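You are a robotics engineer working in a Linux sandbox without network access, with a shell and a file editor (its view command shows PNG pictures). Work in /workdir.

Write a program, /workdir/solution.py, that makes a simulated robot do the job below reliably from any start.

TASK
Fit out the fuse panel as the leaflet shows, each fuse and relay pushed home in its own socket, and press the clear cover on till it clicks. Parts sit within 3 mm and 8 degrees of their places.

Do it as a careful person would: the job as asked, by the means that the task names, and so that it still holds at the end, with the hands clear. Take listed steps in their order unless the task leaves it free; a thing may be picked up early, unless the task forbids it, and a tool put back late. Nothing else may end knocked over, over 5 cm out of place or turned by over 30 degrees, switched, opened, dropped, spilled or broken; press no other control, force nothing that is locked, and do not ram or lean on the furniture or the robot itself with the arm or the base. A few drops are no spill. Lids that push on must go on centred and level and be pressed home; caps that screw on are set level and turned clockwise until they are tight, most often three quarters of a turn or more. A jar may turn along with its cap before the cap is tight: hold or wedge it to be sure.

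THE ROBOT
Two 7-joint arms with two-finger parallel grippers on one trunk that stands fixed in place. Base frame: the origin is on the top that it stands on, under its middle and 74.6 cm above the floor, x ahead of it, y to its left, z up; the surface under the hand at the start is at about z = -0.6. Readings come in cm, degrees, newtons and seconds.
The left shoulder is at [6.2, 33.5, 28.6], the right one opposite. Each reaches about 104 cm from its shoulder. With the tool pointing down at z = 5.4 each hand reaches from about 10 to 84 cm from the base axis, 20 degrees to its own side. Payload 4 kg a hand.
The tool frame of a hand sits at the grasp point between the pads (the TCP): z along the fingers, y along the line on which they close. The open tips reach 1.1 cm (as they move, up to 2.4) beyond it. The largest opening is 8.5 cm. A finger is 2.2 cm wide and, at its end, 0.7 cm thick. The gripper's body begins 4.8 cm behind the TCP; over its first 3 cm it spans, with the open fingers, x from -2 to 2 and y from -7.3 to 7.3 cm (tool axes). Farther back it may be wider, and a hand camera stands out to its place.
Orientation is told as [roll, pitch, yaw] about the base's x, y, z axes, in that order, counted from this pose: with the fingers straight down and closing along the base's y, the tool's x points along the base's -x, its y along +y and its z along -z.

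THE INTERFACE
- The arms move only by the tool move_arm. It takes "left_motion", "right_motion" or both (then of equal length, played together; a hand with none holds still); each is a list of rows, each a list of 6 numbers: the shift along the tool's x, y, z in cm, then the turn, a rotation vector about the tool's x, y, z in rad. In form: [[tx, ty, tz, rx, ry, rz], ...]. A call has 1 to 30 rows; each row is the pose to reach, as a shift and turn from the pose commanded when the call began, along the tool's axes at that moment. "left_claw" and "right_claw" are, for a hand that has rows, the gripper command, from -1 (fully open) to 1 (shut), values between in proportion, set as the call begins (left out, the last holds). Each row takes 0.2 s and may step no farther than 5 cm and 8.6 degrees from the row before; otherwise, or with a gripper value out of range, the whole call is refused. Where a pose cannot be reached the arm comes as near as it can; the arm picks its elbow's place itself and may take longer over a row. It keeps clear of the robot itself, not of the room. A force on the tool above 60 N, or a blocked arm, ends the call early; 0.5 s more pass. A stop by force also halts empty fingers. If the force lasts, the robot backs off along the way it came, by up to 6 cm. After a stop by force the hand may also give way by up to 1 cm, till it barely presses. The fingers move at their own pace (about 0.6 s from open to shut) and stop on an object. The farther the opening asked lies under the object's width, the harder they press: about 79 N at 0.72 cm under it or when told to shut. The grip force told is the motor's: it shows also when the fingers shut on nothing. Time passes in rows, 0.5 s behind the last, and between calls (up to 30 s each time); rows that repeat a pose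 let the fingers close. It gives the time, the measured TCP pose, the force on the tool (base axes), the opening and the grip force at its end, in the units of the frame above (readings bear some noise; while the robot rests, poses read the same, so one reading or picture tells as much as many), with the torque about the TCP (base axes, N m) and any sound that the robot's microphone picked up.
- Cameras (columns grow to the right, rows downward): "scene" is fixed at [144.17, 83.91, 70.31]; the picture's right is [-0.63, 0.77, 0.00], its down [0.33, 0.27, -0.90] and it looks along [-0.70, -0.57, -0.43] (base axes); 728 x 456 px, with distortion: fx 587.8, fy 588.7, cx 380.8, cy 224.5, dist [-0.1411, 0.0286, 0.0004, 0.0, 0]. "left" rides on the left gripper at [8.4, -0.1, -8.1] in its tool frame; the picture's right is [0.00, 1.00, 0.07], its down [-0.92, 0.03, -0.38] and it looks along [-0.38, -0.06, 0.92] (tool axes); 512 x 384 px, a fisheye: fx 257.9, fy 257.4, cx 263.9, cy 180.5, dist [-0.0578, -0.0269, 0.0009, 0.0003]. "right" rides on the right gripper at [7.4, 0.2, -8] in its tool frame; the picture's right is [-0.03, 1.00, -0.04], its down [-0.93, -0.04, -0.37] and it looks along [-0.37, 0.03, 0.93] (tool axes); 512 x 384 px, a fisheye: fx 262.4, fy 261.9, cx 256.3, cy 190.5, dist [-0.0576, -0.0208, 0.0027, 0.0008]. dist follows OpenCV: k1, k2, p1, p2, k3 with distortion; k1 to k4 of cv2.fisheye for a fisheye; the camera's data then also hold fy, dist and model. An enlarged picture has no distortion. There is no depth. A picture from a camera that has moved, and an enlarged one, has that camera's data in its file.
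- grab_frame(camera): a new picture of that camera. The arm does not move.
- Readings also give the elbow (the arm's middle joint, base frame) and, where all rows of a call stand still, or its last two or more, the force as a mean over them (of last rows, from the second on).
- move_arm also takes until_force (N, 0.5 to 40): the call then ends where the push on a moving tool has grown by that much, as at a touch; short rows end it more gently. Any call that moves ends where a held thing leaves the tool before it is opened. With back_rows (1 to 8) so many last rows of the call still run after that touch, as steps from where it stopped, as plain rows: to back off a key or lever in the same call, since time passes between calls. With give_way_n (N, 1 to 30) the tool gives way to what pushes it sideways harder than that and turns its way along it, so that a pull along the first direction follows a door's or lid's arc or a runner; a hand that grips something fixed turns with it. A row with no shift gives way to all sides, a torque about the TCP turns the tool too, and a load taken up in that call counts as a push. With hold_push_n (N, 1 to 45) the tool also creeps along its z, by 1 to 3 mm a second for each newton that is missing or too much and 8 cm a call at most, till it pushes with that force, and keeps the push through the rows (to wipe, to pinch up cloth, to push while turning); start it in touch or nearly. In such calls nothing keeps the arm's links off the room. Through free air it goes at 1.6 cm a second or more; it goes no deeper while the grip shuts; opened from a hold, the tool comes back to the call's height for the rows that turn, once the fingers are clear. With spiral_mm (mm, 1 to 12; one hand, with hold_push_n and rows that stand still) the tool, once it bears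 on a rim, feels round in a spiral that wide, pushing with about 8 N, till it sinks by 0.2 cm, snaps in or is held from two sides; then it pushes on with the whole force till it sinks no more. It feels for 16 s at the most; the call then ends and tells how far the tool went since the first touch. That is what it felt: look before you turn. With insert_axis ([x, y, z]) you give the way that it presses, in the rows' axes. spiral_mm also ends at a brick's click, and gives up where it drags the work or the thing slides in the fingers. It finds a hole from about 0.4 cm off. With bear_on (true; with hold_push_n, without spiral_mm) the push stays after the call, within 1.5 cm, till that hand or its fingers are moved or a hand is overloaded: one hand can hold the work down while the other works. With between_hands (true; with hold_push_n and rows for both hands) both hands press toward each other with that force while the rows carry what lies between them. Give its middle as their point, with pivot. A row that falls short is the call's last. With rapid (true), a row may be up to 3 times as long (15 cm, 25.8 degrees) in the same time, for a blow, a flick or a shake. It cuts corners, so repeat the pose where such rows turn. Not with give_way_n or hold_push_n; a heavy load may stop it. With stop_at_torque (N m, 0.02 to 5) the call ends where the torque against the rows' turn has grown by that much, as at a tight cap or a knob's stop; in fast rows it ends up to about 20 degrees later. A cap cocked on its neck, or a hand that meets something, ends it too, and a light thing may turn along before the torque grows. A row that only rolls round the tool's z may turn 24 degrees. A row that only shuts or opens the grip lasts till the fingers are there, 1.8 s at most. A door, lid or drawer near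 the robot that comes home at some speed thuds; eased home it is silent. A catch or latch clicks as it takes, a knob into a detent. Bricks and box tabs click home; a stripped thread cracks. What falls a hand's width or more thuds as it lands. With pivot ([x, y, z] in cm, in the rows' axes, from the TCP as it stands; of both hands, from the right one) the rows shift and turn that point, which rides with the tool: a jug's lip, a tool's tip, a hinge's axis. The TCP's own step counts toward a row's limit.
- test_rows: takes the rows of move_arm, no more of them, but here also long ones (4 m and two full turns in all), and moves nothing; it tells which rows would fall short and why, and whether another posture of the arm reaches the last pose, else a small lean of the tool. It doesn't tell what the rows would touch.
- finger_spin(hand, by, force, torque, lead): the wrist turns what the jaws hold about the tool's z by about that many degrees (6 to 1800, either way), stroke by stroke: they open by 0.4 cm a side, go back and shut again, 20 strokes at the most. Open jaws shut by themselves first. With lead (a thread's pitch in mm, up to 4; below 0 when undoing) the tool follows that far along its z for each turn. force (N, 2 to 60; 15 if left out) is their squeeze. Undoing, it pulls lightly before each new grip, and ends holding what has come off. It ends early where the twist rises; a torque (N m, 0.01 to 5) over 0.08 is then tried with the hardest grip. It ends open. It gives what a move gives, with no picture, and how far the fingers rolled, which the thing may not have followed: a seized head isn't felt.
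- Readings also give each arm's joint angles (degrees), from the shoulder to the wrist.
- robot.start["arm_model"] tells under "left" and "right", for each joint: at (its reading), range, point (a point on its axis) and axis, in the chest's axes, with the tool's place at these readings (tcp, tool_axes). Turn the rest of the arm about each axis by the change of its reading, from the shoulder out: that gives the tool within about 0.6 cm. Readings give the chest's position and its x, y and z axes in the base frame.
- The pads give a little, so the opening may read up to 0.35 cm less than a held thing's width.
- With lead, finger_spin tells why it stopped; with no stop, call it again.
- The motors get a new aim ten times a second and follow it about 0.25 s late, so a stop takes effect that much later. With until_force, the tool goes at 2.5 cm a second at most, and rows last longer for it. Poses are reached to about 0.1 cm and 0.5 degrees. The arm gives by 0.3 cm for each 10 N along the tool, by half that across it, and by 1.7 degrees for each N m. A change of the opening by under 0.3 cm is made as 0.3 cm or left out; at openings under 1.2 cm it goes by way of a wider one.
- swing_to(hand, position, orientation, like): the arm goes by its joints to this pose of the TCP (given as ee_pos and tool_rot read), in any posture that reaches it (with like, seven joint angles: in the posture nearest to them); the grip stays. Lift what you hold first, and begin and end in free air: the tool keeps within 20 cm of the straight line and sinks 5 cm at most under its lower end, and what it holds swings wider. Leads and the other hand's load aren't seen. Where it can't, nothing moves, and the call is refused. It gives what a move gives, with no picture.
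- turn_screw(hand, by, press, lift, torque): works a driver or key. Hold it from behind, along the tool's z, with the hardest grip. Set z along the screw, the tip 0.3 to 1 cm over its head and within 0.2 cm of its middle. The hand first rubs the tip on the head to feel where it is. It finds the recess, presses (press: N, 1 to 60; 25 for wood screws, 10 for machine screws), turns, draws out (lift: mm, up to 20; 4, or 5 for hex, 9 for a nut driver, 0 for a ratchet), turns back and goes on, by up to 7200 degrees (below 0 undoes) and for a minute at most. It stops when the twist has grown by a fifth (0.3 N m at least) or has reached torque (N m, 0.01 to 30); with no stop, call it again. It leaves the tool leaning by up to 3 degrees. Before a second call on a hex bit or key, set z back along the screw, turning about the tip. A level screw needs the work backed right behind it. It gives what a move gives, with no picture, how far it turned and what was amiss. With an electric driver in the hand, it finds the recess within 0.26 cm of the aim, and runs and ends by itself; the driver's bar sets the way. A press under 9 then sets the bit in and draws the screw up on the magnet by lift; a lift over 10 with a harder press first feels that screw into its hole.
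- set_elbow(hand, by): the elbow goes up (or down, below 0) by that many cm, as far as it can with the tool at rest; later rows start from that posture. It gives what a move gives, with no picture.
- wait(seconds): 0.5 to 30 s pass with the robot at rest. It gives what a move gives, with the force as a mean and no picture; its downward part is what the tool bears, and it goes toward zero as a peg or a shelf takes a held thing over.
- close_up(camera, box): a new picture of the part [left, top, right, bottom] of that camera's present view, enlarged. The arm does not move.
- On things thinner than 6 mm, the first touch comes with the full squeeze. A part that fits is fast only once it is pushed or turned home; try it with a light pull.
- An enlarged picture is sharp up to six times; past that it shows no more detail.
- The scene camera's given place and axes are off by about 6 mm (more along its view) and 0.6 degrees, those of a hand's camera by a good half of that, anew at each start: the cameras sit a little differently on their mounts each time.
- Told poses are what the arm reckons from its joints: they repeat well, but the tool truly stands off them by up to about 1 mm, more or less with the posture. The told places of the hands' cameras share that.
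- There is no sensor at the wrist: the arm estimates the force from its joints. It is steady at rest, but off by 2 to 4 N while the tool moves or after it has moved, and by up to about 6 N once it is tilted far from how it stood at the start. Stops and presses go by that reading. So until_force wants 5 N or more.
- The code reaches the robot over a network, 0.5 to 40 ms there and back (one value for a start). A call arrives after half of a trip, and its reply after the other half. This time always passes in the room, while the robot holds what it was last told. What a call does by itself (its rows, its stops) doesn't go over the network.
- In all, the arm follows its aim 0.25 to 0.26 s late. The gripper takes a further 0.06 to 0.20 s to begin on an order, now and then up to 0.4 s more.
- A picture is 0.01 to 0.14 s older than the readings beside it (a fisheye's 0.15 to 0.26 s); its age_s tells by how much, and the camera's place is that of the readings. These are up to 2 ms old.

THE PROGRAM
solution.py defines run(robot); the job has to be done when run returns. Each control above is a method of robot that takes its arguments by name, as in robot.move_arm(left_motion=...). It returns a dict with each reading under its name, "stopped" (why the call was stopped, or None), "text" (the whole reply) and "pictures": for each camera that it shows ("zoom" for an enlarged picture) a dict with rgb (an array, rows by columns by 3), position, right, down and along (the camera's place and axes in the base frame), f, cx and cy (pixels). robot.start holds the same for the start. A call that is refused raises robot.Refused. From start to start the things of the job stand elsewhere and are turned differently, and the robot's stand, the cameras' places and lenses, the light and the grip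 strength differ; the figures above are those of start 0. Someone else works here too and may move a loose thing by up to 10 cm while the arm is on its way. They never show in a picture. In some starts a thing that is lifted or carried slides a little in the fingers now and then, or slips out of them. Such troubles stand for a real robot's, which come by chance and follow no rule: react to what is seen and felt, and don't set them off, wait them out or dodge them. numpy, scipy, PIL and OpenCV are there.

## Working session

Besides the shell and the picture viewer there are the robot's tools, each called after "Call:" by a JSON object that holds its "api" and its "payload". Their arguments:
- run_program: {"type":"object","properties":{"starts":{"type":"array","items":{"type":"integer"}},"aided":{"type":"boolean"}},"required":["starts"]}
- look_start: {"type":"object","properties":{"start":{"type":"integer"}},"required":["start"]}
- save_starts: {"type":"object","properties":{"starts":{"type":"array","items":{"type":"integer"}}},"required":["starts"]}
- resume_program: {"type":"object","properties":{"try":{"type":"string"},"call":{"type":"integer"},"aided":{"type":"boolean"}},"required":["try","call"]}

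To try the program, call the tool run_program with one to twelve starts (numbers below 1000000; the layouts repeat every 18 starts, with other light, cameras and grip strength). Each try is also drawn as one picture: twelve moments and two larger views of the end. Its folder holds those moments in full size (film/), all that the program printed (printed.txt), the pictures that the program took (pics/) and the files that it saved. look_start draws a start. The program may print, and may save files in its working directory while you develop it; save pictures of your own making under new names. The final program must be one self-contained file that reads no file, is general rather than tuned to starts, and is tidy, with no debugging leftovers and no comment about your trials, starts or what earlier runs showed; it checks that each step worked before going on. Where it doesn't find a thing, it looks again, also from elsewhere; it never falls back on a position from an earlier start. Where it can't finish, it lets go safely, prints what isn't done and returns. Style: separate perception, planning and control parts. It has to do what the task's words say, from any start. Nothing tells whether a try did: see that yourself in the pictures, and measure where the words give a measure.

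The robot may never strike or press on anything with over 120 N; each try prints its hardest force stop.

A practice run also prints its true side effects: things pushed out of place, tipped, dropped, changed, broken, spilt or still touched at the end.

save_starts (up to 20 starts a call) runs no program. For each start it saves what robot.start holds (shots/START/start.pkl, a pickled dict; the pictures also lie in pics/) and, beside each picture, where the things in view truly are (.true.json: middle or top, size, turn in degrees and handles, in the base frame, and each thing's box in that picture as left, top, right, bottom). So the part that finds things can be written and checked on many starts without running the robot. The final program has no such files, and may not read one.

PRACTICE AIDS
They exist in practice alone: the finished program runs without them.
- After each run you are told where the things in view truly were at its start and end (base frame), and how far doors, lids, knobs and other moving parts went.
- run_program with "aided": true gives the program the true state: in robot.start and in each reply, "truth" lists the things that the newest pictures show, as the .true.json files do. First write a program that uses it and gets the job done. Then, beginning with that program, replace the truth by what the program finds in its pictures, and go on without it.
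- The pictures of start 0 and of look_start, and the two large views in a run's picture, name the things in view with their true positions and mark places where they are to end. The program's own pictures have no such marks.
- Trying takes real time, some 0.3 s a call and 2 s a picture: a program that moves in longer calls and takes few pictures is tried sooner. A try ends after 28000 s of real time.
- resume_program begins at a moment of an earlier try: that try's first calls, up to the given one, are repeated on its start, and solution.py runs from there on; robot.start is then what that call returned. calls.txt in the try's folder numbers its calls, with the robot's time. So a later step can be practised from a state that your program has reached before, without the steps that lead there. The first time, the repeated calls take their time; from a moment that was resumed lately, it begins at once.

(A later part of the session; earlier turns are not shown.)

Call:
{"api": "run_program", "payload": {"starts": [0,3,5,9,4,15,20,24,29,30], "aided": true}}

```text
start 0: the program ran to its end; ended at 1326 s after 968 calls; force stops 0; side effects: none; picture: runs/024_start0/film.png
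truly, at the start (base frame, cm): fifty amp blade fuse middle [41.0, -7.1, 0.4], turned 175.0 degrees; twenty amp blade fuse middle [46.9, -16.7, -0.2], turned 38.0 degrees; thirty amp blade fuse middle [34.1, -12.1, -0.2], turned 167.0 degrees; sixty amp blade fuse middle [38.8, 23.2, -0.2], turned 137.0 degrees; forty amp blade fuse middle [58.9, 12.5, -0.2], turned 127.0 degrees; twenty amp blade fuse middle [16.0, 8.4, -0.2], turned -143.0 degrees; thirty amp blade fuse middle [17.1, -1.4, -0.2], turned -173.0 degrees; forty amp blade fuse middle [40.5, -16.8, -0.2], turned 6.0 degrees; twenty amp blade fuse middle [20.2, -9.7, -0.2], turned 76.0 degrees; fifty amp blade fuse middle [25.8, -20.5, -0.2], turned -54.0 degrees; thirty amp blade fuse middle [11.6, 0.5, -0.2], turned -28.0 degrees; sixty amp blade fuse middle [39.6, 15.6, -0.2], turned -105.0 degrees; pump relay middle [57.7, -17.6, 0.5], turned 36.0 degrees; fan relay middle [80.4, -24.5, 0.5], turned -41.0 degrees; horn relay middle [52.0, -10.2, 1.1], turned -96.0 degrees; fan relay middle [65.9, -19.9, 0.5], turned 150.0 degrees
truly, at the end (base frame, cm): fifty amp blade fuse middle [52.3, -1.3, 3.1], turned 175.0 degrees; twenty amp blade fuse middle [55.2, -1.5, 3.1], turned 175.0 degrees; thirty amp blade fuse middle [60.9, -2.0, 3.1], turned 175.0 degrees; sixty amp blade fuse middle [52.7, 2.9, 3.1], turned 175.0 degrees; forty amp blade fuse middle [49.8, 3.1, 3.1], turned 175.0 degrees; twenty amp blade fuse middle [58.4, 2.4, 3.1], turned 175.0 degrees; thirty amp blade fuse middle [55.5, 2.6, 3.1], turned 175.0 degrees; forty amp blade fuse middle [58.1, -1.8, 3.1], turned 175.0 degrees; twenty amp blade fuse middle [46.9, 3.4, 3.1], turned 175.0 degrees; fifty amp blade fuse middle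 [61.3, 2.1, 3.1], turned 175.0 degrees; thirty amp blade fuse middle [49.4, -1.0, 3.1], turned 175.0 degrees; sixty amp blade fuse middle [46.5, -0.8, 3.1], turned 175.0 degrees; pump relay middle [60.0, -6.6, 3.3], turned 175.0 degrees; fan relay middle [55.5, -6.2, 3.3], turned 175.0 degrees; horn relay middle [51.1, -5.8, 3.3], turned -5.0 degrees; fan relay middle [46.7, -5.4, 3.3], turned 175.0 degrees
sim 1326 cpu 115 refused 4 All relays and fuses are home, and x1

start 3: the program ran to its end; ended at 1444 s after 999 calls; force stops 0; side effects: none; picture: runs/024_start3/film.png
truly, at the start (base frame, cm): fifty amp blade fuse middle [11.1, -16.2, -0.4], turned -134.0 degrees; twenty amp blade fuse middle [30.1, -11.4, -0.4], turned 104.0 degrees; thirty amp blade fuse middle [34.6, -7.2, 0.2], turned -143.0 degrees; sixty amp blade fuse middle [16.7, 15.6, -0.4], turned 128.0 degrees; forty amp blade fuse middle [39.9, 14.8, -0.4], turned 17.0 degrees; twenty amp blade fuse middle [33.4, 27.3, -0.4], turned -112.0 degrees; thirty amp blade fuse middle [9.7, -9.4, -0.4], turned -59.0 degrees; forty amp blade fuse middle [33.4, 14.0, -0.4], turned -94.0 degrees; twenty amp blade fuse middle [8.1, 10.3, -0.4], turned 130.0 degrees; fifty amp blade fuse middle [14.9, -10.0, -0.4], turned 100.0 degrees; thirty amp blade fuse middle [21.1, -15.1, -0.4], turned 14.0 degrees; sixty amp blade fuse middle [45.0, -14.0, -0.4], turned -144.0 degrees; pump relay middle [65.0, 3.6, 0.3], turned 125.0 degrees; fan relay middle [73.4, -25.4, 0.3], turned 87.0 degrees; horn relay middle [80.3, 2.5, 0.3], turned 172.0 degrees; fan relay middle [73.6, -19.3, 0.3], turned 168.0 degrees
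truly, at the end (base frame, cm): fifty amp blade fuse middle [45.1, 1.4, 2.9], turned -180.0 degrees; twenty amp blade fuse middle [50.8, 5.6, 2.9], turned -180.0 degrees; thirty amp blade fuse middle [53.7, 1.5, 3.0], turned -180.0 degrees; sixty amp blade fuse middle [39.3, 1.4, 2.8], turned -180.0 degrees; forty amp blade fuse middle [42.2, 5.5, 3.0], turned -180.0 degrees; twenty amp blade fuse middle [47.9, 1.5, 2.9], turned -180.0 degrees; thirty amp blade fuse middle [47.9, 5.6, 2.9], turned -180.0 degrees; forty amp blade fuse middle [50.8, 1.5, 2.9], turned -180.0 degrees; twenty amp blade fuse middle [39.3, 5.5, 2.9], turned -180.0 degrees; fifty amp blade fuse middle [53.7, 5.6, 3.0], turned -180.0 degrees; thirty amp blade fuse middle [42.2, 1.4, 2.9], turned -180.0 degrees; sixty amp blade fuse middle [45.0, 5.6, 2.8], turned 0.0 degrees; pump relay middle [53.2, -3.1, 3.1], turned -180.0 degrees; fan relay middle [48.8, -3.2, 3.2], turned -180.0 degrees; horn relay middle [44.3, -3.2, 3.1], turned -180.0 degrees; fan relay middle [39.9, -3.2, 3.1], turned -180.0 degrees
sim 1444 cpu 151 refused 2 All relays and fuses are home, and x1

start 5: the program ran to its end; ended at 1827 s after 1153 calls; force stops 0; side effects: none; picture: runs/024_start5/film.png
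truly, at the start (base frame, cm): fifty amp blade fuse middle [26.7, -30.3, -0.2], turned 108.0 degrees; twenty amp blade fuse middle [16.6, -7.0, -0.2], turned -107.0 degrees; thirty amp blade fuse middle [22.3, -2.4, -0.2], turned -71.0 degrees; sixty amp blade fuse middle [42.3, -5.6, -0.2], turned -159.0 degrees; forty amp blade fuse middle [6.1, -18.3, -0.2], turned -75.0 degrees; twenty amp blade fuse middle [16.2, 10.0, -0.2], turned 23.0 degrees; thirty amp blade fuse middle [42.7, 6.5, -0.2], turned -169.0 degrees; forty amp blade fuse middle [38.9, 0.8, -0.2], turned -106.0 degrees; twenty amp blade fuse middle [9.5, -12.7, -0.2], turned -66.0 degrees; fifty amp blade fuse middle [11.9, 2.8, -0.2], turned -80.0 degrees; thirty amp blade fuse middle [30.5, 23.2, 0.3], turned 86.0 degrees; sixty amp blade fuse middle [32.5, -1.5, 0.4], turned -105.0 degrees; pump relay middle [43.4, 16.8, 0.5], turned 176.0 degrees; fan relay middle [24.3, 53.9, 0.5], turned -132.0 degrees; horn relay middle [13.7, 18.3, 0.5], turned 48.0 degrees; fan relay middle [61.6, 39.4, 0.5], turned -86.0 degrees
truly, at the end (base frame, cm): fifty amp blade fuse middle [28.0, 9.6, 3.0], turned -94.0 degrees; twenty amp blade fuse middle [28.2, 12.4, 3.0], turned -94.0 degrees; thirty amp blade fuse middle [28.5, 18.1, 3.0], turned -94.0 degrees; sixty amp blade fuse middle [23.9, 9.8, 3.0], turned -94.0 degrees; forty amp blade fuse middle [28.3, 15.3, 3.0], turned -94.0 degrees; twenty amp blade fuse middle [24.2, 15.5, 3.0], turned -94.0 degrees; thirty amp blade fuse middle [27.8, 6.7, 3.0], turned -94.0 degrees; forty amp blade fuse middle [23.7, 7.0, 3.0], turned -94.0 degrees; twenty amp blade fuse middle [23.5, 4.1, 3.0], turned -94.0 degrees; fifty amp blade fuse middle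 [24.4, 18.4, 3.0], turned -94.0 degrees; thirty amp blade fuse middle [24.0, 12.7, 3.0], turned -94.0 degrees; sixty amp blade fuse middle [27.6, 3.9, 3.0], turned -94.0 degrees; pump relay middle [33.0, 17.3, 3.2], turned -94.0 degrees; fan relay middle [32.2, 4.1, 3.2], turned 86.0 degrees; horn relay middle [32.5, 8.5, 3.2], turned -94.0 degrees; fan relay middle [32.8, 12.9, 3.3], turned -94.0 degrees
sim 1827 cpu 277 refused 1 pump: has slipped out of fingers x1; pump: does not look as expected x1; fan: has slipped out of fingers x2; 30 A: fingers did not close on it x1; All relays and fuses are home, and x1

start 9: the program ran to its end; ended at 1394 s after 938 calls; force stops 0; side effects: none; picture: runs/024_start9/film.png
truly, at the start (base frame, cm): fifty amp blade fuse middle [10.4, -14.4, -0.2], turned 139.0 degrees; twenty amp blade fuse middle [35.5, 13.5, 0.8], turned 1.0 degrees; thirty amp blade fuse middle [13.2, -20.4, -0.2], turned -2.0 degrees; sixty amp blade fuse middle [38.2, -7.8, -0.2], turned 9.0 degrees; forty amp blade fuse middle [30.0, -22.2, -0.2], turned 55.0 degrees; twenty amp blade fuse middle [10.6, 0.6, -0.2], turned 143.0 degrees; thirty amp blade fuse middle [40.9, 27.3, -0.2], turned -100.0 degrees; forty amp blade fuse middle [42.8, 12.8, -0.2], turned 97.0 degrees; twenty amp blade fuse middle [15.9, 27.2, -0.2], turned -118.0 degrees; fifty amp blade fuse middle [33.6, 4.3, 0.0], turned -50.0 degrees; thirty amp blade fuse middle [19.8, 4.9, -0.2], turned -92.0 degrees; sixty amp blade fuse middle [11.4, 11.5, -0.2], turned -42.0 degrees; pump relay middle [41.1, 3.3, 0.5], turned -47.0 degrees; fan relay middle [57.3, 43.0, 0.5], turned 95.0 degrees; horn relay middle [31.0, 30.3, 0.9], turned 86.0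 degrees; fan relay middle [48.8, 44.5, 0.5], turned 104.0 degrees
truly, at the end (base frame, cm): fifty amp blade fuse middle [26.8, 16.2, 3.0], turned -97.0 degrees; twenty amp blade fuse middle [27.1, 19.1, 3.0], turned -97.0 degrees; thirty amp blade fuse middle [27.8, 24.8, 3.0], turned -97.0 degrees; sixty amp blade fuse middle [22.7, 16.7, 3.0], turned -97.0 degrees; forty amp blade fuse middle [22.3, 13.8, 3.0], turned -97.0 degrees; twenty amp blade fuse middle [23.3, 22.4, 3.1], turned -97.0 degrees; thirty amp blade fuse middle [26.4, 13.3, 3.0], turned -97.0 degrees; forty amp blade fuse middle [27.5, 21.9, 3.1], turned -97.0 degrees; twenty amp blade fuse middle [22.0, 11.0, 3.1], turned -97.0 degrees; fifty amp blade fuse middle [23.7, 25.3, 3.0], turned -97.0 degrees; thirty amp blade fuse middle [23.0, 19.6, 3.0], turned -97.0 degrees; sixty amp blade fuse middle [26.1, 10.5, 3.0], turned -97.0 degrees; pump relay middle [32.3, 23.7, 3.3], turned -97.0 degrees; fan relay middle [31.8, 19.3, 3.3], turned -97.0 degrees; horn relay middle [31.3, 14.9, 3.3], turned -97.0 degrees; fan relay middle [30.8, 10.5, 3.3], turned -97.0 degrees
sim 1394 cpu 138 refused 1 40 A: fingers did not close on it x1; All relays and fuses are home, and x1

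start 4: the program ran to its end; ended at 1397 s after 963 calls; force stops 0; side effects: none; picture: runs/024_start4/film.png
truly, at the start (base frame, cm): fifty amp blade fuse middle [67.6, 29.6, 0.2], turned -134.0 degrees; twenty amp blade fuse middle [62.4, 60.3, 0.2], turned 53.0 degrees; thirty amp blade fuse middle [64.5, 16.2, 0.2], turned 70.0 degrees; sixty amp blade fuse middle [83.8, 32.1, 0.2], turned 139.0 degrees; forty amp blade fuse middle [67.5, 65.7, 0.2], turned 0.0 degrees; twenty amp blade fuse middle [74.0, 70.1, 0.2], turned -124.0 degrees; thirty amp blade fuse middle [59.8, 53.0, 0.2], turned 170.0 degrees; forty amp blade fuse middle [66.5, 42.5, 0.2], turned 130.0 degrees; twenty amp blade fuse middle [54.4, 55.0, 0.2], turned 75.0 degrees; fifty amp blade fuse middle [67.4, 22.1, 0.2], turned -40.0 degrees; thirty amp blade fuse middle [58.2, 21.2, 0.2], turned 4.0 degrees; sixty amp blade fuse middle [87.3, 46.1, 0.2], turned -8.0 degrees; pump relay middle [18.3, 27.2, 0.9], turned 168.0 degrees; fan relay middle [39.0, 36.2, 0.9], turned -136.0 degrees; horn relay middle [51.4, 47.7, 0.9], turned -24.0 degrees; fan relay middle [44.7, 45.1, 0.9], turned -64.0 degrees
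truly, at the end (base frame, cm): fifty amp blade fuse middle [56.1, 34.6, 3.6], turned -136.0 degrees; twenty amp blade fuse middle [63.4, 35.7, 3.6], turned -136.0 degrees; thirty amp blade fuse middle [58.3, 36.7, 3.6], turned -136.0 degrees; sixty amp blade fuse middle [59.1, 31.6, 3.6], turned -136.0 degrees; forty amp blade fuse middle [51.9, 30.5, 3.6], turned 44.0 degrees; twenty amp blade fuse middle [54.0, 32.6, 3.6], turned 44.0 degrees; thirty amp blade fuse middle [49.7, 28.4, 3.6], turned 44.0 degrees; forty amp blade fuse middle [61.2, 33.6, 3.6], turned -136.0 degrees; twenty amp blade fuse middle [54.8, 27.4, 3.6], turned -136.0 degrees; fifty amp blade fuse middle [52.7, 25.4, 3.6], turned -136.0 degrees; thirty amp blade fuse middle [57.0, 29.5, 3.7], turned -136.0 degrees; sixty amp blade fuse middle [60.4, 38.8, 3.6], turned -136.0 degrees; pump relay middle [46.9, 32.3, 3.8], turned 44.0 degrees; fan relay middle [56.7, 41.8, 3.9], turned 44.0 degrees; horn relay middle [53.4, 38.6, 3.9], turned 44.0 degrees; fan relay middle [50.1, 35.4, 3.8], turned 44.0 degrees
sim 1397 cpu 163 refused 4 fan: fingers did not close on it x1; All relays and fuses are home, and x1

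start 15: the program ran to its end; ended at 2602 s after 895 calls; force stops 0; side effects: none; picture: runs/024_start15/film.png
truly, at the start (base frame, cm): fifty amp blade fuse middle [24.7, -17.4, -0.5], turned -161.0 degrees; twenty amp blade fuse middle [16.2, -16.5, -0.5], turned 121.0 degrees; thirty amp blade fuse middle [39.1, -16.0, -0.5], turned -3.0 degrees; sixty amp blade fuse middle [32.1, -14.0, -0.5], turned -80.0 degrees; forty amp blade fuse middle [47.5, 14.6, -0.5], turned 156.0 degrees; twenty amp blade fuse middle [54.9, 10.5, -0.5], turned 44.0 degrees; thirty amp blade fuse middle [38.8, -0.9, 0.3], turned -3.0 degrees; forty amp blade fuse middle [25.7, -10.8, -0.5], turned 100.0 degrees; twenty amp blade fuse middle [33.1, 5.4, 1.3], turned 175.0 degrees; fifty amp blade fuse middle [24.4, 13.5, -0.5], turned -170.0 degrees; thirty amp blade fuse middle [14.6, 2.7, -0.5], turned -131.0 degrees; sixty amp blade fuse middle [47.9, 21.4, -0.5], turned -139.0 degrees; pump relay middle [49.0, -16.6, 0.3], turned 104.0 degrees; fan relay middle [78.4, -31.2, 0.3], turned -92.0 degrees; horn relay middle [63.2, 12.9, 0.3], turned 112.0 degrees; fan relay middle [67.8, -7.3, 0.3], turned 145.0 degrees
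truly, at the end (base frame, cm): fifty amp blade fuse middle [24.7, -17.4, -0.5], turned -161.0 degrees; twenty amp blade fuse middle [16.2, -16.5, -0.5], turned 121.0 degrees; thirty amp blade fuse middle [39.1, -16.0, -0.5], turned -3.0 degrees; sixty amp blade fuse middle [32.1, -14.0, -0.5], turned -80.0 degrees; forty amp blade fuse middle [47.5, 14.6, -0.5], turned 156.0 degrees; twenty amp blade fuse middle [54.9, 10.5, -0.5], turned 44.0 degrees; thirty amp blade fuse middle [38.8, -0.9, 0.3], turned -3.0 degrees; forty amp blade fuse middle [25.7, -10.8, -0.5], turned 100.0 degrees; twenty amp blade fuse middle [33.1, 5.4, 1.3], turned 175.0 degrees; fifty amp blade fuse middle [24.4, 13.5, -0.5], turned -170.0 degrees; thirty amp blade fuse middle [14.6, 2.7, -0.5], turned -131.0 degrees; sixty amp blade fuse middle [47.9, 21.4, -0.5], turned -139.0 degrees; pump relay middle [57.4, -6.5, 3.1], turned 177.0 degrees; fan relay middle [78.6, -31.5, 0.3], turned -92.0 degrees; horn relay middle [63.2, 12.9, 0.3], turned 112.0 degrees; fan relay middle [67.8, -7.3, 0.3], turned 145.0 degrees
sim 2602 cpu 1673 refused 0 STOCK 16 x1; fan: fingers cannot get at it x3; TIMEOUT x1

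start 20: the program ran to its end; ended at 1498 s after 1027 calls; force stops 0; side effects: none; picture: runs/024_start20/film.png
truly, at the start (base frame, cm): fifty amp blade fuse middle [70.4, 62.8, -0.5], turned 111.0 degrees; twenty amp blade fuse middle [94.8, 48.0, -0.5], turned 109.0 degrees; thirty amp blade fuse middle [49.3, 43.2, -0.5], turned -37.0 degrees; sixty amp blade fuse middle [72.7, 19.2, -0.5], turned 128.0 degrees; forty amp blade fuse middle [60.6, 46.5, -0.5], turned 85.0 degrees; twenty amp blade fuse middle [86.6, 27.0, -0.5], turned -10.0 degrees; thirty amp blade fuse middle [89.6, 36.0, -0.5], turned -54.0 degrees; forty amp blade fuse middle [81.3, 62.9, -0.5], turned -171.0 degrees; twenty amp blade fuse middle [71.6, 55.9, -0.5], turned 52.0 degrees; fifty amp blade fuse middle [76.5, 33.8, 0.2], turned 38.0 degrees; thirty amp blade fuse middle [90.6, 55.7, -0.5], turned 34.0 degrees; sixty amp blade fuse middle [97.9, 32.4, -0.5], turned -160.0 degrees; pump relay middle [43.0, 25.6, 0.3], turned 166.0 degrees; fan relay middle [20.6, 29.9, 0.3], turned -139.0 degrees; horn relay middle [67.6, 22.9, 0.4], turned -87.0 degrees; fan relay middle [29.2, 12.4, 0.3], turned -147.0 degrees
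truly, at the end (base frame, cm): fifty amp blade fuse middle [59.6, 23.6, 2.9], turned -142.0 degrees; twenty amp blade fuse middle [61.6, 30.5, 2.8], turned -142.0 degrees; thirty amp blade fuse middle [64.2, 27.2, 2.8], turned -142.0 degrees; sixty amp blade fuse middle [66.5, 29.0, 2.8], turned -142.0 degrees; forty amp blade fuse middle [68.8, 30.8, 2.8], turned -142.0 degrees; twenty amp blade fuse middle [71.1, 32.6, 2.8], turned -142.0 degrees; thirty amp blade fuse middle [57.0, 26.9, 2.9], turned -142.0 degrees; forty amp blade fuse middle [59.3, 28.7, 2.8], turned -142.0 degrees; twenty amp blade fuse middle [61.9, 25.4, 2.8], turned -142.0 degrees; fifty amp blade fuse middle [63.9, 32.3, 2.8], turned -142.0 degrees; thirty amp blade fuse middle [66.2, 34.1, 2.8], turned -142.0 degrees; sixty amp blade fuse middle [68.5, 35.9, 2.8], turned -142.0 degrees; pump relay middle [54.5, 30.9, 3.1], turned -142.0 degrees; fan relay middle [58.1, 33.7, 3.1], turned -142.0 degrees; horn relay middle [61.6, 36.5, 3.1], turned -142.0 degrees; fan relay middle [65.1, 39.2, 3.1], turned -142.0 degrees
sim 1498 cpu 148 refused 0 horn: does not look as expected x1; All relays and fuses are home, and x1

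start 24: the program ran to its end; ended at 1725 s after 1099 calls; force stops 0; side effects: none; picture: runs/024_start24/film.png
truly, at the start (base frame, cm): fifty amp blade fuse middle [69.8, 23.1, -0.1], turned 72.0 degrees; twenty amp blade fuse middle [69.7, 59.1, -0.1], turned -116.0 degrees; thirty amp blade fuse middle [56.7, 54.9, -0.1], turned 80.0 degrees; sixty amp blade fuse middle [64.8, 56.4, -0.1], turned -54.0 degrees; forty amp blade fuse middle [72.1, 70.1, -0.1], turned -25.0 degrees; twenty amp blade fuse middle [45.4, 32.8, 0.1], turned -130.0 degrees; thirty amp blade fuse middle [82.4, 62.0, -0.1], turned 9.0 degrees; forty amp blade fuse middle [91.8, 60.2, -0.1], turned -117.0 degrees; twenty amp blade fuse middle [63.4, 21.3, -0.1], turned -81.0 degrees; fifty amp blade fuse middle [76.6, 32.2, -0.1], turned 153.0 degrees; thirty amp blade fuse middle [67.0, 49.1, -0.1], turned -64.0 degrees; sixty amp blade fuse middle [68.6, 46.6, -0.1], turned -154.0 degrees; pump relay middle [51.0, 49.3, 0.6], turned -179.0 degrees; fan relay middle [16.5, 32.5, 0.6], turned -67.0 degrees; horn relay middle [17.8, 24.1, 0.6], turned -113.0 degrees; fan relay middle [20.8, 36.5, 0.6], turned -167.0 degrees
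truly, at the end (base frame, cm): fifty amp blade fuse middle [60.6, 35.9, 3.0], turned -141.0 degrees; twenty amp blade fuse middle [58.8, 29.2, 3.1], turned -141.0 degrees; thirty amp blade fuse middle [54.1, 30.5, 3.1], turned -141.0 degrees; sixty amp blade fuse middle [63.2, 32.8, 3.1], turned -141.0 degrees; forty amp blade fuse middle [65.3, 34.5, 3.1], turned -141.0 degrees; twenty amp blade fuse middle [58.4, 34.1, 3.1], turned -141.0 degrees; thirty amp blade fuse middle [62.8, 37.6, 3.1], turned -141.0 degrees; forty amp blade fuse middle [56.3, 32.3, 3.1], turned -141.0 degrees; twenty amp blade fuse middle [67.5, 36.3, 3.1], turned -141.0 degrees; fifty amp blade fuse middle [56.7, 27.4, 3.0], turned 39.0 degrees; thirty amp blade fuse middle [61.0, 31.0, 3.1], turned -141.0 degrees; sixty amp blade fuse middle [64.9, 39.4, 3.1], turned -141.0 degrees; pump relay middle [51.7, 34.3, 3.3], turned 39.0 degrees; fan relay middle [61.7, 42.5, 3.3], turned -141.0 degrees; horn relay middle [58.3, 39.8, 3.3], turned -140.0 degrees; fan relay middle [55.0, 37.1, 3.3], turned -141.0 degrees
sim 1725 cpu 293 refused 5 fan: has slipped out of fingers x1; 30 A: fingers did not close on it x1; 40 A: fingers did not close on it x1; 40 A: lies a little differently x1; 60 A: does not look as expected x1; cover: does not look as expected x1; All relays and fuses are home, and x1

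start 29: the program ran to its end; ended at 1364 s after 976 calls; force stops 0; side effects: none; picture: runs/024_start29/film.png
truly, at the start (base frame, cm): fifty amp blade fuse middle [21.7, -19.8, 0.4], turned 128.0 degrees; twenty amp blade fuse middle [68.8, 9.9, 0.4], turned -125.0 degrees; thirty amp blade fuse middle [39.3, 20.6, 0.4], turned -151.0 degrees; sixty amp blade fuse middle [29.8, 19.5, 0.4], turned 27.0 degrees; forty amp blade fuse middle [40.2, -15.2, 0.4], turned 22.0 degrees; twenty amp blade fuse middle [33.1, -16.6, 0.4], turned -139.0 degrees; thirty amp blade fuse middle [29.2, -13.5, 0.4], turned 51.0 degrees; forty amp blade fuse middle [26.8, -9.3, 0.4], turned 86.0 degrees; twenty amp blade fuse middle [14.1, 6.5, 0.4], turned 92.0 degrees; fifty amp blade fuse middle [49.8, -17.6, 0.4], turned 114.0 degrees; thirty amp blade fuse middle [16.9, -1.1, 0.4], turned 62.0 degrees; sixty amp blade fuse middle [47.9, 16.0, 0.4], turned 80.0 degrees; pump relay middle [84.9, -7.1, 1.1], turned 126.0 degrees; fan relay middle [62.8, 12.2, 1.1], turned 107.0 degrees; horn relay middle [61.0, -17.4, 1.1], turned -166.0 degrees; fan relay middle [76.1, -0.1, 1.1], turned -57.0 degrees
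truly, at the end (base frame, cm): fifty amp blade fuse middle [51.4, -0.9, 3.7], turned 177.0 degrees; twenty amp blade fuse middle [54.4, -1.1, 3.8], turned 177.0 degrees; thirty amp blade fuse middle [60.3, -1.4, 3.7], turned 177.0 degrees; sixty amp blade fuse middle [45.5, -0.6, 3.8], turned 177.0 degrees; forty amp blade fuse middle [57.3, -1.3, 3.7], turned 177.0 degrees; twenty amp blade fuse middle [45.8, 3.7, 3.8], turned 177.0 degrees; thirty amp blade fuse middle [48.5, -0.7, 3.7], turned 177.0 degrees; forty amp blade fuse middle [48.7, 3.5, 3.8], turned 177.0 degrees; twenty amp blade fuse middle [57.6, 3.0, 3.7], turned 177.0 degrees; fifty amp blade fuse middle [60.5, 2.8, 3.8], turned 177.0 degrees; thirty amp blade fuse middle [54.6, 3.1, 3.7], turned 177.0 degrees; sixty amp blade fuse middle [51.7, 3.3, 3.8], turned 177.0 degrees; pump relay middle [59.4, -6.1, 4.0], turned 177.0 degrees; fan relay middle [45.8, -5.3, 4.0], turned 176.0 degrees; horn relay middle [50.4, -5.6, 4.0], turned 177.0 degrees; fan relay middle [54.9, -5.8, 4.0], turned 177.0 degrees
sim 1364 cpu 117 refused 0 horn: fingers did not close on it x1; All relays and fuses are home, and x1

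start 30: the program ran to its end; ended at 1755 s after 1307 calls; force stops 0; side effects: none; picture: runs/024_start30/film.png
truly, at the start (base frame, cm): fifty amp blade fuse middle [50.8, -21.8, -0.6], turned -142.0 degrees; twenty amp blade fuse middle [17.8, 7.8, -0.6], turned 15.0 degrees; thirty amp blade fuse middle [40.9, -12.5, -0.6], turned 40.0 degrees; sixty amp blade fuse middle [25.9, -24.8, -0.6], turned 177.0 degrees; forty amp blade fuse middle [9.2, -10.9, -0.6], turned -130.0 degrees; twenty amp blade fuse middle [44.6, 21.8, -0.6], turned -80.0 degrees; thirty amp blade fuse middle [45.6, 4.2, -0.6], turned 166.0 degrees; forty amp blade fuse middle [15.8, -10.6, -0.6], turned 82.0 degrees; twenty amp blade fuse middle [41.6, -1.4, -0.6], turned -110.0 degrees; fifty amp blade fuse middle [40.0, -23.8, -0.6], turned 7.0 degrees; thirty amp blade fuse middle [34.1, -2.4, -0.6], turned -106.0 degrees; sixty amp blade fuse middle [34.3, -22.8, -0.6], turned -87.0 degrees; pump relay middle [55.5, 46.5, 0.1], turned -161.0 degrees; fan relay middle [43.6, 51.8, 0.1], turned 11.0 degrees; horn relay middle [18.0, 19.8, 0.1], turned 13.0 degrees; fan relay middle [23.2, 50.1, 0.1], turned 91.0 degrees
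truly, at the end (base frame, cm): fifty amp blade fuse middle [30.6, 11.6, 2.6], turned -93.0 degrees; twenty amp blade fuse middle [30.8, 14.4, 2.6], turned -93.0 degrees; thirty amp blade fuse middle [31.1, 20.0, 2.6], turned -93.0 degrees; sixty amp blade fuse middle [30.3, 6.0, 2.6], turned -93.0 degrees; forty amp blade fuse middle [26.4, 9.0, 2.6], turned -93.0 degrees; twenty amp blade fuse middle [26.3, 6.2, 2.6], turned -93.0 degrees; thirty amp blade fuse middle [26.7, 14.6, 2.6], turned -93.0 degrees; forty amp blade fuse middle [30.9, 17.2, 2.6], turned -93.0 degrees; twenty amp blade fuse middle [26.9, 17.4, 2.6], turned -93.0 degrees; fifty amp blade fuse middle [27.1, 20.2, 2.6], turned -93.0 degrees; thirty amp blade fuse middle [30.4, 8.8, 2.6], turned -93.0 degrees; sixty amp blade fuse middle [34.3, -22.8, -0.6], turned -87.0 degrees; pump relay middle [35.5, 19.2, 2.9], turned -93.0 degrees; fan relay middle [34.8, 6.3, 3.0], turned -93.0 degrees; horn relay middle [35.0, 10.6, 2.9], turned -93.0 degrees; fan relay middle [35.3, 14.9, 2.8], turned -93.0 degrees
sim 1755 cpu 159 refused 0 pump: has slipped out of fingers x1; Not fitted: 60 A, cover x1
```

```bash
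cd /workdir && cat dev/notes.sh dev/lg.sh; dev/notes.sh 024_start30 | tail -40
```

```text
#!/bin/bash
# notes.sh run [from to]
awk -v a=${2:-0} -v b=${3:-99999} '/^[0-9]/{n=$1} /^##/ && n>=a && n<=b {print n,$0}' /workdir/runs/$1/log.txt | sed 's/## //; s/  */ /g; s/\[ /[/g; s/ \]/]/g' | cut -c1-${4:-125}
#!/bin/bash
# lg.sh run from to
awk -v a=$2 -v b=$3 '/^[0-9]/{n=$1} n>=a && n<=b' /workdir/runs/$1/log.txt | sed "s/move_arm/mv/; s/'position': \[[^]]*\], //; s/'like': \[[^]]*\]//; s/left_//g; s/'//g; s/{} //; s/ \[\]$//; s/, / /g" | cut -c1-${4:-260}
1129 hand 60 A q0.95 dtip[0.02 -0.01 -0.02] rot[0.2 -0.2 -0.] vs sixty d[0.07 -0. 0.04] tilt 90/90
1135 plan 60 A [23.2 -26.9 -0.6] left relocate y tilt 0 skew 0 cost 3
1137 look 60 A q0.76 dtip[0. 0.02 -0.03] rot[-0.2 -0. -0.] vs sixty d[0.04 -0. 0.07] tilt 90/90
1142 hand 60 A q0.97 dtip[-0.01 0.03 0.02] rot[0.2 -0.1 -0.] vs sixty d[0.09 -0.02 0.07] tilt 90/90
1148 plan 60 A [23.2 -26.9 -0.6] left relocate y tilt 25 skew 0 cost 8
1150 look 60 A q0.74 dtip[0. -0.03 -0.05] rot[-0.2 -0. -0.] vs sixty d[0.04 -0.04 0.04] tilt 90/90
1155 hand 60 A q0.95 dtip[0.02 0.02 -0.01] rot[0. -0.1 -0.] vs sixty d[0. 0.03 0.08] tilt 90/90
1161 plan 60 A [23.2 -26.9 -0.6] left relocate y tilt 0 skew 0 cost 6
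1163 look 60 A q0.74 dtip[0. -0. 0.01] rot[-0. -0. 0.] vs sixty d[0.04 -0.03 0.11] tilt 90/90
1168 hand 60 A q0.85 dtip[-0.01 0.02 -0.01] rot[-0.1 -0.1 0.] vs sixty d[0.09 -0.01 0.02] tilt 90/90
1174 plan 60 A [23.2 -26.9 -0.6] left relocate y tilt 25 skew 0 cost 8
1176 look 60 A q0.81 dtip[0. 0.01 0.03] rot[0. -0. 0.] vs sixty d[0.04 0.01 0.01] tilt 90/90
1181 hand 60 A q0.91 dtip[-0.02 0.01 -0.03] rot[0.1 0. -0.] vs sixty d[0. -0.01 0.06] tilt 90/90
1187 plan 60 A [23.2 -26.9 -0.6] left relocate y tilt 50 skew 0 cost 10
1189 look 60 A q0.76 dtip[0. 0.03 -0.] rot[0.2 -0. 0.] vs sixty d[0.04 -0. 0.04] tilt 90/90
1194 hand 60 A q0.92 dtip[-0. -0.01 0.01] rot[-0. -0. -0.] vs sixty d[0.03 -0.04 0.11] tilt 90/90
1200 plan 60 A [23.2 -26.9 -0.6] left relocate z tilt 0 skew 0 cost 14
1202 look 60 A q0.80 dtip[0. 0.07 0.11] rot[0.4 -0. -0.] vs sixty d[0.04 0. 0.07] tilt 90/90
1207 hand 60 A q0.98 dtip[-0.01 -0. 0.] rot[-0.1 0.1 -0.1] vs sixty d[0.06 -0.03 -0.05] tilt 90/90
1213 plan 60 A [19.4 -26.7 -0.6] left relocate y tilt 0 skew 0 cost 14
1216 look 60 A q0.75 dtip[0. 0.02 0.01] rot[-0.1 -0. 0.] vs sixty d[0.04 -0.05 -0.] tilt 90/90
1221 hand 60 A q0.89 dtip[-0.01 -0.01 -0.01] rot[-0.2 -0.1 0.] vs sixty d[0.05 0.04 0.05] tilt 90/90
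1227 plan 60 A [19.4 -26.7 -0.6] left relocate z tilt 0 skew 0 cost 13
1230 look 60 A q0.80 dtip[0. 0.03 -0.] rot[-0. -0. 0.] vs sixty d[0.04 -0.06 0.01] tilt 90/90
1235 hand 60 A q1.00 dtip[0.01 -0.03 -0.03] rot[-0.1 -0.1 -0.1] vs sixty d[0. 0.02 0.08] tilt 90/90
1241 plan 60 A [19.4 -26.7 -0.6] left relocate y tilt 0 skew 0 cost 13
1243 look 60 A q0.76 dtip[0. 0.03 -0.03] rot[0.2 -0. -0.] vs sixty d[0.04 -0.06 0.03] tilt 90/90
1248 hand 60 A q0.96 dtip[0.01 0.01 -0.01] rot[0.1 -0.1 -0.] vs sixty d[0.06 -0.06 0.07] tilt 90/90
1254 plan 60 A [19.4 -26.7 -0.6] left relocate y tilt 35 skew 0 cost 15
1256 look 60 A q0.70 dtip[0. -0. 0.01] rot[0.2 -0. -0.] vs sixty d[0.04 0.01 0.13] tilt 90/90
1261 hand 60 A q0.99 dtip[-0.02 0.01 0.01] rot[-0. -0.1 0.1] vs sixty d[0.04 0. 0.08] tilt 90/90
1267 plan 60 A [19.4 -26.7 -0.6] left insert y tilt 45 skew 0 cost 24
1269 look 60 A q0.79 dtip[0. 0.01 0.05] rot[0.2 -0. 0.] vs sixty d[0.04 -0. 0.09] tilt 90/90
1274 hand 60 A q0.94 dtip[0.01 0.02 -0.06] rot[0. -0. -0.] vs sixty d[0.05 -0.06 0.06] tilt 90/90
1278 hand 60 A q0.83 dtip[-0.01 -0.02 -0.01] rot[-0.1 -0.1 0.] vs sixty d[0.03 -0.04 0.13] tilt 0/0
1289 press -0.03 11.8 False
1289 pushin 60 A True [-0.07 0.03 -0.6] 10 vs sixty d[0.01 -0.02 0.07] tilt 0/1
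1292 inserted 11 60 A
1304 press 0.01 24.8 True
1307 PRINT Not fitted: 60 A, cover
```

```bash
cd /workdir && dev/notes.sh 024_start15 | tail -40; cat src/32_grasp.py
```

```text
664 found [([78.5, -31.0, 0.3], 0.74)]
664 found []
672 inspect fan q0.77 2 [78.6 -30.9 0.3] vs fan d[0. -0.03 0.09] tilt 90/90 0.0
672 plan fan [78.6 -30.9 0.3] NONE
688 inspect fan q0.07 3 [75.9 -27. 0.3] vs fan d[0.01 4.99 -1.13] tilt 90/90 0.0
695 found [([78.6, -31.1, 0.3], 0.77)]
695 found []
703 inspect fan q0.77 2 [78.6 -31.1 0.3] vs fan d[0. -0.02 0.12] tilt 90/90 0.0
703 plan fan [78.6 -31.1 0.3] NONE
720 inspect fan q0.06 3 [76. -26.2 0.5] vs fan d[-1.46 -0.19 6.4] tilt 90/90 0.0
727 found [([78.6, -31.1, 0.3], 0.75)]
727 found []
734 inspect fan q0.76 2 [78.6 -31.1 0.3] vs fan d[0. -0. 0.04] tilt 90/90 0.0
734 plan fan [78.6 -31.1 0.3] NONE
751 inspect fan q0.06 3 [76. -27.1 0.3] vs fan d[0.01 4.67 -1.81] tilt 90/90 0.0
758 found [([78.6, -31.1, 0.3], 0.75)]
758 found []
766 inspect fan q0.77 2 [78.6 -31.1 0.3] vs fan d[0. -0. 0.03] tilt 90/90 0.0
766 plan fan [78.6 -31.1 0.3] NONE
783 inspect fan q0.07 3 [76. -27.1 0.3] vs fan d[0. 4.37 -2.03] tilt 90/90 0.0
790 found [([78.6, -31.1, 0.3], 0.74)]
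790 found []
798 inspect fan q0.76 2 [78.6 -31.1 0.3] vs fan d[0.01 -0.03 0.14] tilt 90/90 0.0
798 plan fan [78.6 -31.1 0.3] NONE
815 inspect fan q0.06 3 [76. -27.1 0.3] vs fan d[0.01 4.67 -1.74] tilt 90/90 0.0
822 found [([78.6, -31.1, 0.3], 0.74)]
822 found []
830 inspect fan q0.78 2 [78.6 -31.1 0.3] vs fan d[0. -0.01 0.02] tilt 90/90 0.0
830 plan fan [78.6 -31.1 0.3] NONE
847 inspect fan q0.06 3 [76. -27.1 0.3] vs fan d[0.01 4.61 -1.86] tilt 90/90 0.0
854 found [([78.6, -31.1, 0.3], 0.75)]
854 found []
861 inspect fan q0.76 2 [78.6 -31.1 0.3] vs fan d[0. -0.01 0.02] tilt 90/90 0.0
861 plan fan [78.6 -31.1 0.3] NONE
878 inspect fan q0.06 3 [76. -26.3 0.5] vs fan d[-0.74 -0.19 6.32] tilt 90/90 0.0
885 found [([78.6, -31.1, 0.3], 0.75)]
885 found []
892 inspect fan q0.75 2 [78.6 -31.1 0.3] vs fan d[0. -0.01 0.11] tilt 90/90 0.0
892 plan fan [78.6 -31.1 0.3] NONE
895 PRINT TIMEOUT
# ======================================================================================
# Planning: how to take a thing and where to put it
# ======================================================================================

Transfer = collections.namedtuple("Transfer", "cost arm thing skew grip width span opening joints targets inserting")
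LIFT = 9.0
RELEASE_GAP = 0.4


def backed_off(tools, distance):
    return tools @ pose(position=-distance * Z)


def pick_path(tools):
    """Arriving, looking, gripping and lifted: (..., 4, 4, 4)."""
    hover = backed_off(tools, 7.0)
    return np.stack([shifted(hover, 4 * Z), hover, tools, shifted(tools, LIFT * Z)], -3)


def place_path(tools):
    return np.stack([shifted(tools, LIFT * Z), tools], -3)


def grip_ways(thing, frame, inserting):
    """The ways to close the fingers on two sides of a thing: tool poses in its frame, widths and costs.

    For inserting, the fingers have to point more or less along the pins.
    """
    spans = [(X, 2 * thing.half[0], 0.0, 0.0), (Y, 2 * thing.half[1], 0.0, 6.0 * (thing.kind == "cover"))]
    if thing.kind != "cover":
        spans.append((Z, thing.half[2] - thing.tip, -thing.stroke / 2, 8.0))
    ways, widths, costs = [], [], []
    for (axis, width, middle, cost), way in itertools.product(spans, (1, -1)):
        for along in turn(axis, np.arange(0, 360, 5)) @ np.roll(axis, 1):
            axes = np.stack([np.cross(way * axis, along), way * axis, along], -1)
            ways.append(pose(axes, middle * Z - fingertip(width) * along))
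            widths.append(width)
            costs.append(cost)
    ways, widths = np.array(ways), np.array(widths)
    camera_up, slant, pointing_up = (frame @ ways)[:, 2, :3].T
    tilt, lean = np.degrees(np.arccos(np.clip([-pointing_up, -ways[:, 2, 2]], -1, 1)))
    costs = costs + 0.04 * tilt + (np.maximum(tilt - 50, 0) / 7) ** 2 + inserting * 0.17 * lean
    good = (tilt < 67) & (np.abs(slant) < 0.5) & (camera_up > -0.6) & (lean < (47 if inserting else 181))
    return ways[good], widths[good], costs[good]


def grips_along(thing, way):
    """Shifts one way of gripping over the thing's sides: the tool poses that hold well, and their costs."""
    if abs(way[2, 1]) > 0.5:
        touches = np.array([(x, y + t, 0) for x, y in thing.pins for t in spread(-thing.pin_half, thing.pin_half, 0.1)])
        area, overlap, least = 0.06, 0.15, 0.08
    else:
        touches = grid(*[[0] if abs(closing) > 0.5 else spread(-h, h, 0.1) for h, closing in zip(thing.half, way[:3, 1])])
        area, overlap, least = 0.01, 0.0, 0.3
    across, along = (touches @ way[:3, [0, 2]] + [0, overlap]).T
    shifts = grid(np.arange(-1.8, 1.81, 0.2), [0], np.arange(along.min() + least, min(along.max(), along.min() + 3.2) + 0.4, 0.07))
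    held = (np.abs(across - shifts[:, :1]) < 1.1) & (along < shifts[:, 2:])
    good = held.sum(1) * area > 0.28
    if thing.kind == "cover":
        width = 2 * np.abs(way[:3, 1]) @ thing.half
        good &= clearance(way @ pose(position=shifts), [width], thing.boxes(np.eye(4))[1:], 1.5) > 0.25
    held, shifts = held[good], shifts[good]
    off_middle = norm(held @ touches * [1, 1, 0.4]) / held.sum(1)
    return way @ pose(position=shifts), 2 / (held.sum(1) * area) + 1.5 * off_middle + 0.1 * np.abs(shifts[:, 0])


def clearance(tools, openings, boxes, depth=np.inf):
    """How much room the gripper has at each pose, or its part within a depth from the fingertips."""
    skin = np.vstack([gripper_skin(round(opening, 1)) for opening in openings])
    skin = skin[skin[:, 2] > skin[:, 2].max() - depth]
    return gaps(boxes, carried(tools, skin), 1.0).min(-1)


def is_clear(path, openings, boxes):
    """Whether the gripper passes along a path of poses that have the same orientation."""
    shares = np.array([0, 0.15, 0.5, 0.85, 1])[:, None, None, None]
    return clearance(path[:-1] + shares * np.diff(path, axis=0), openings, boxes).min() > 0


def roomy_grips(grips, costs, frame, path_of, openings, boxes):
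    """Those of the grips for which there is room at a pose of the thing, best first, with new costs."""
    room = clearance(frame @ grips, openings, boxes, 1.5)
    grips, costs = grips[room > 0], (costs + 2.5 * np.maximum(0.3 - room, 0))[room > 0]
    order = costs.argsort()
    for rank in (0, 1, 2, 4, 8, 16, 32, 64, 128):
        if rank < len(order) and is_clear(path_of(frame @ grips[order[rank]]), openings, boxes):
            return grips[order[rank:]], costs[order[rank:]]
    return grips[:0], costs[:0]


def plan_transfer(arm, thing, targets, boxes, inserting, shunned, skew_deg=0.0):
    """The best way for an arm to take a thing and bring it into one of the target poses, or None.

    It keeps away from the shunned tool poses if it can. With a skew the fingers come askew by that
    angle, and may turn the thing as they close.
    """
    skew = pose(turn(thing.frame[2, :3], skew_deg))
    frame = thing.frame @ skew
    ways, widths, way_costs = grip_ways(thing, frame, inserting)
    for tool in shunned:
        way_costs += [15 * np.exp(-norm(np.divide(difference(frame @ way, tool), (5, 15))) ** 2) for way in ways]
    at_pick, at_both, plans = {}, {}, []

    def can_pick(k):
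        span = widths[k] if thing.kind == "cover" else np.ptp(thing.skin() @ (skew @ ways[k])[:3, 1])
        all_grips = grips_along(thing, ways[k])
        for spare in (1.3, 0.6):
            grips, costs = roomy_grips(*all_grips, frame, pick_path, [widths[k], span + spare], boxes)
            if len(grips):
                at_pick[k] = grips, costs + 2.0 * (spare < 1), span, span + spare
                return True
        return False

    def can_place(k, target):
        at_both[k, target] = roomy_grips(*at_pick[k][:2], targets[target], place_path, [widths[k], widths[k] + RELEASE_GAP], boxes)
        return len(at_both[k, target][0]) > 0

    picks = best_postures(arm.kinematics, pick_path(frame @ ways), way_costs, arm.joints, boxes, can_pick)
    for pick_cost, k, joints in itertools.islice(picks, 25):
        places = best_postures(arm.kinematics, place_path(targets @ ways[k]), np.zeros(len(targets)), joints[-1], boxes,
                               functools.partial(can_place, k))
        for place_cost, target, _ in itertools.islice(places, 1):
            grips, costs = at_both[k, target]
            plans.append(Transfer(pick_cost + place_cost + costs[0], arm, thing, skew, grips[0], widths[k], *at_pick[k][2:],
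                                  joints[0], targets, inserting))
        if len(plans) == 3:
            break
    plans.sort(key=lambda plan: plan.cost)
    return next((plan for plan in plans if plan_route(arm.kinematics, arm.joints, plan.joints, boxes, arm.hand_balls)), None)


def plan_placings(arm, grip, width, targets, boxes):
    """Yields those of the target poses that suit a thing in the hand, best first, each with the posture above it."""
    paths = place_path(targets @ grip)
    places = best_postures(arm.kinematics, paths, np.zeros(len(paths)), arm.joints, boxes,
                           lambda k: is_clear(shifted(paths[k], 0.4 * Z), [width], boxes))
    return ((targets[k], joints[0]) for _, k, joints in places)


def free_spots(thing, carrier, fitter, panel, clutter):
    """The best free spots on the bench for one arm to lay a thing down and another to take it, with their costs."""
    spots = panel.place(grid(range(-45, 46, 4), range(-30, 31, 4), [-PANEL_HEIGHT]))
    spots = spots[gaps(clutter, as_balls(spots, thing.radius + 2.0)) > 0]
    reaches = np.array([norm((spots - arm.kinematics.shoulder)[:, :2]) for arm in (carrier, fitter)])
    costs = 0.08 * norm(spots - thing.centre) + 0.05 * norm(spots - panel.centre)
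    costs += 0.5 * np.maximum(np.abs(reaches - [[50], [60]]) - 18, 0).sum(0)
    return [(spots[k], costs[k]) for k in costs.argsort()[:24]]


def all_round(rest, spot):
    return pose(turn(Z, np.arange(0, 360, 30)), spot) @ rest


def handy_poses(thing, spots, fitter, clutter):
    """Poses in which a thing can lie at the spots so that an arm can take it for inserting."""
    frames, tools, costs = [], [], []
    for rest in thing.rests:
        ways, _, way_costs = grip_ways(thing, rest, True)
        for spot, cost in spots:
            for frame in all_round(rest, spot):
                frames.append(frame)
                tools.append(shifted(frame @ ways[way_costs.argmin()], 0.5 * Z))
                costs.append(cost)
    paths = pick_path(np.reshape(tools, (-1, 4, 4)))
    handy = best_postures(fitter.kinematics, paths[:, ::2], costs, None, clutter,
                          lambda k: gaps(clutter, carried(paths[k], HAND_BALLS)).min() > 0.5)
    return both_ways_round([frames[k] for _, k, _ in itertools.islice(handy, 14)])


def poses_as_held(thing, spots):
    """Poses in which a thing just touches the bench at the spots, tilted as it is."""
    axes = thing.frame[:3, :3]
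    rest = pose(axes, -(thing.skin() @ axes[2]).min() * Z)
    return np.reshape([all_round(rest, spot) for spot, _ in spots[:8]], (-1, 4, 4))


def touch_poses(leans_deg, yaws_deg):
    """Tool poses in which the shut fingertips touch the origin from above, and their costs."""
    sides = leaning(leans_deg, 12)
    tilts = rotation(unit(np.cross(Z, sides)) * np.arccos(sides[:, 2:]))
    axes = (tilts[:, None] @ turn(Z, yaws_deg) @ TOOL_DOWN).reshape(-1, 3, 3)
    corners = grid((-1.1, 1.1), (-0.68, 0.68), [fingertip(0)]) @ np.swapaxes(axes, 1, 2)
    lowest = corners[..., 2:] < corners[..., 2:].min(1, keepdims=True) + 1e-3
    costs = 0.8 * np.degrees(np.arccos(np.minimum(-axes[:, 2, 2], 1))) + 6 / lowest.sum(1).ravel()
    return pose(axes, -(corners * lowest).sum(1) / lowest.sum(1)), costs


def plan_press(arm, thing, home, boxes):
    """The tool's pose with the fingertips on a thing that is home, and the posture above that; or None."""
    tools, costs = touch_poses((0, 8, 15, 22), (0, 90, 180, 270))
    paths = place_path(home @ shifted(tools, thing.half[2] * Z))
    presses = best_postures(arm.kinematics, paths, costs + 3 * np.abs(tools[:, 0, 0]), arm.joints, boxes,
                            lambda k: is_clear(paths[k], [0.0], boxes))
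    return next(((paths[k, 1], joints[0]) for _, k, joints in presses), None)


def plan_drag(arm, thing, panel, boxes, clutter):
    """A path on which the fingertips draw a thing over the bench to where there is more room, and its first posture."""
    points = transform(thing.frame, thing.skin())
    top = np.r_[thing.centre[:2], points[:, 2].max()]
    shifts = 7 * turn(Z, np.arange(0, 360, 30)) @ panel.frame[:3, 0]
    swept = points + np.multiply.outer(np.linspace(0.15, 1, 6), shifts)[..., None, :]
    shifts = shifts[gaps(clutter, as_balls(swept)).min((0, 2)) > gaps(clutter, as_balls(points), 0.6).min() - 0.3]
    gains = 4 * gaps(clutter, as_balls(top + shifts + 9 * Z), 12) + 4 * shifts @ unit(panel.centre - top)
    tools, costs = touch_poses((0, 12, 24, 34), np.arange(0, 360, 45))
    starts = shifted(tools, top + 0 * shifts[:, None])
    paths = np.concatenate([place_path(starts), place_path(shifted(starts, shifts[:, None]))[:, :, ::-1]], 2).reshape(-1, 4, 4, 4)
    drags = best_postures(arm.kinematics, paths, (0.3 * costs - gains[:, None]).ravel(), arm.joints, boxes,
                          lambda k: is_clear(paths[k], [0.0], boxes))
    return next(((paths[k], joints[0]) for _, k, joints in drags), None)
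```

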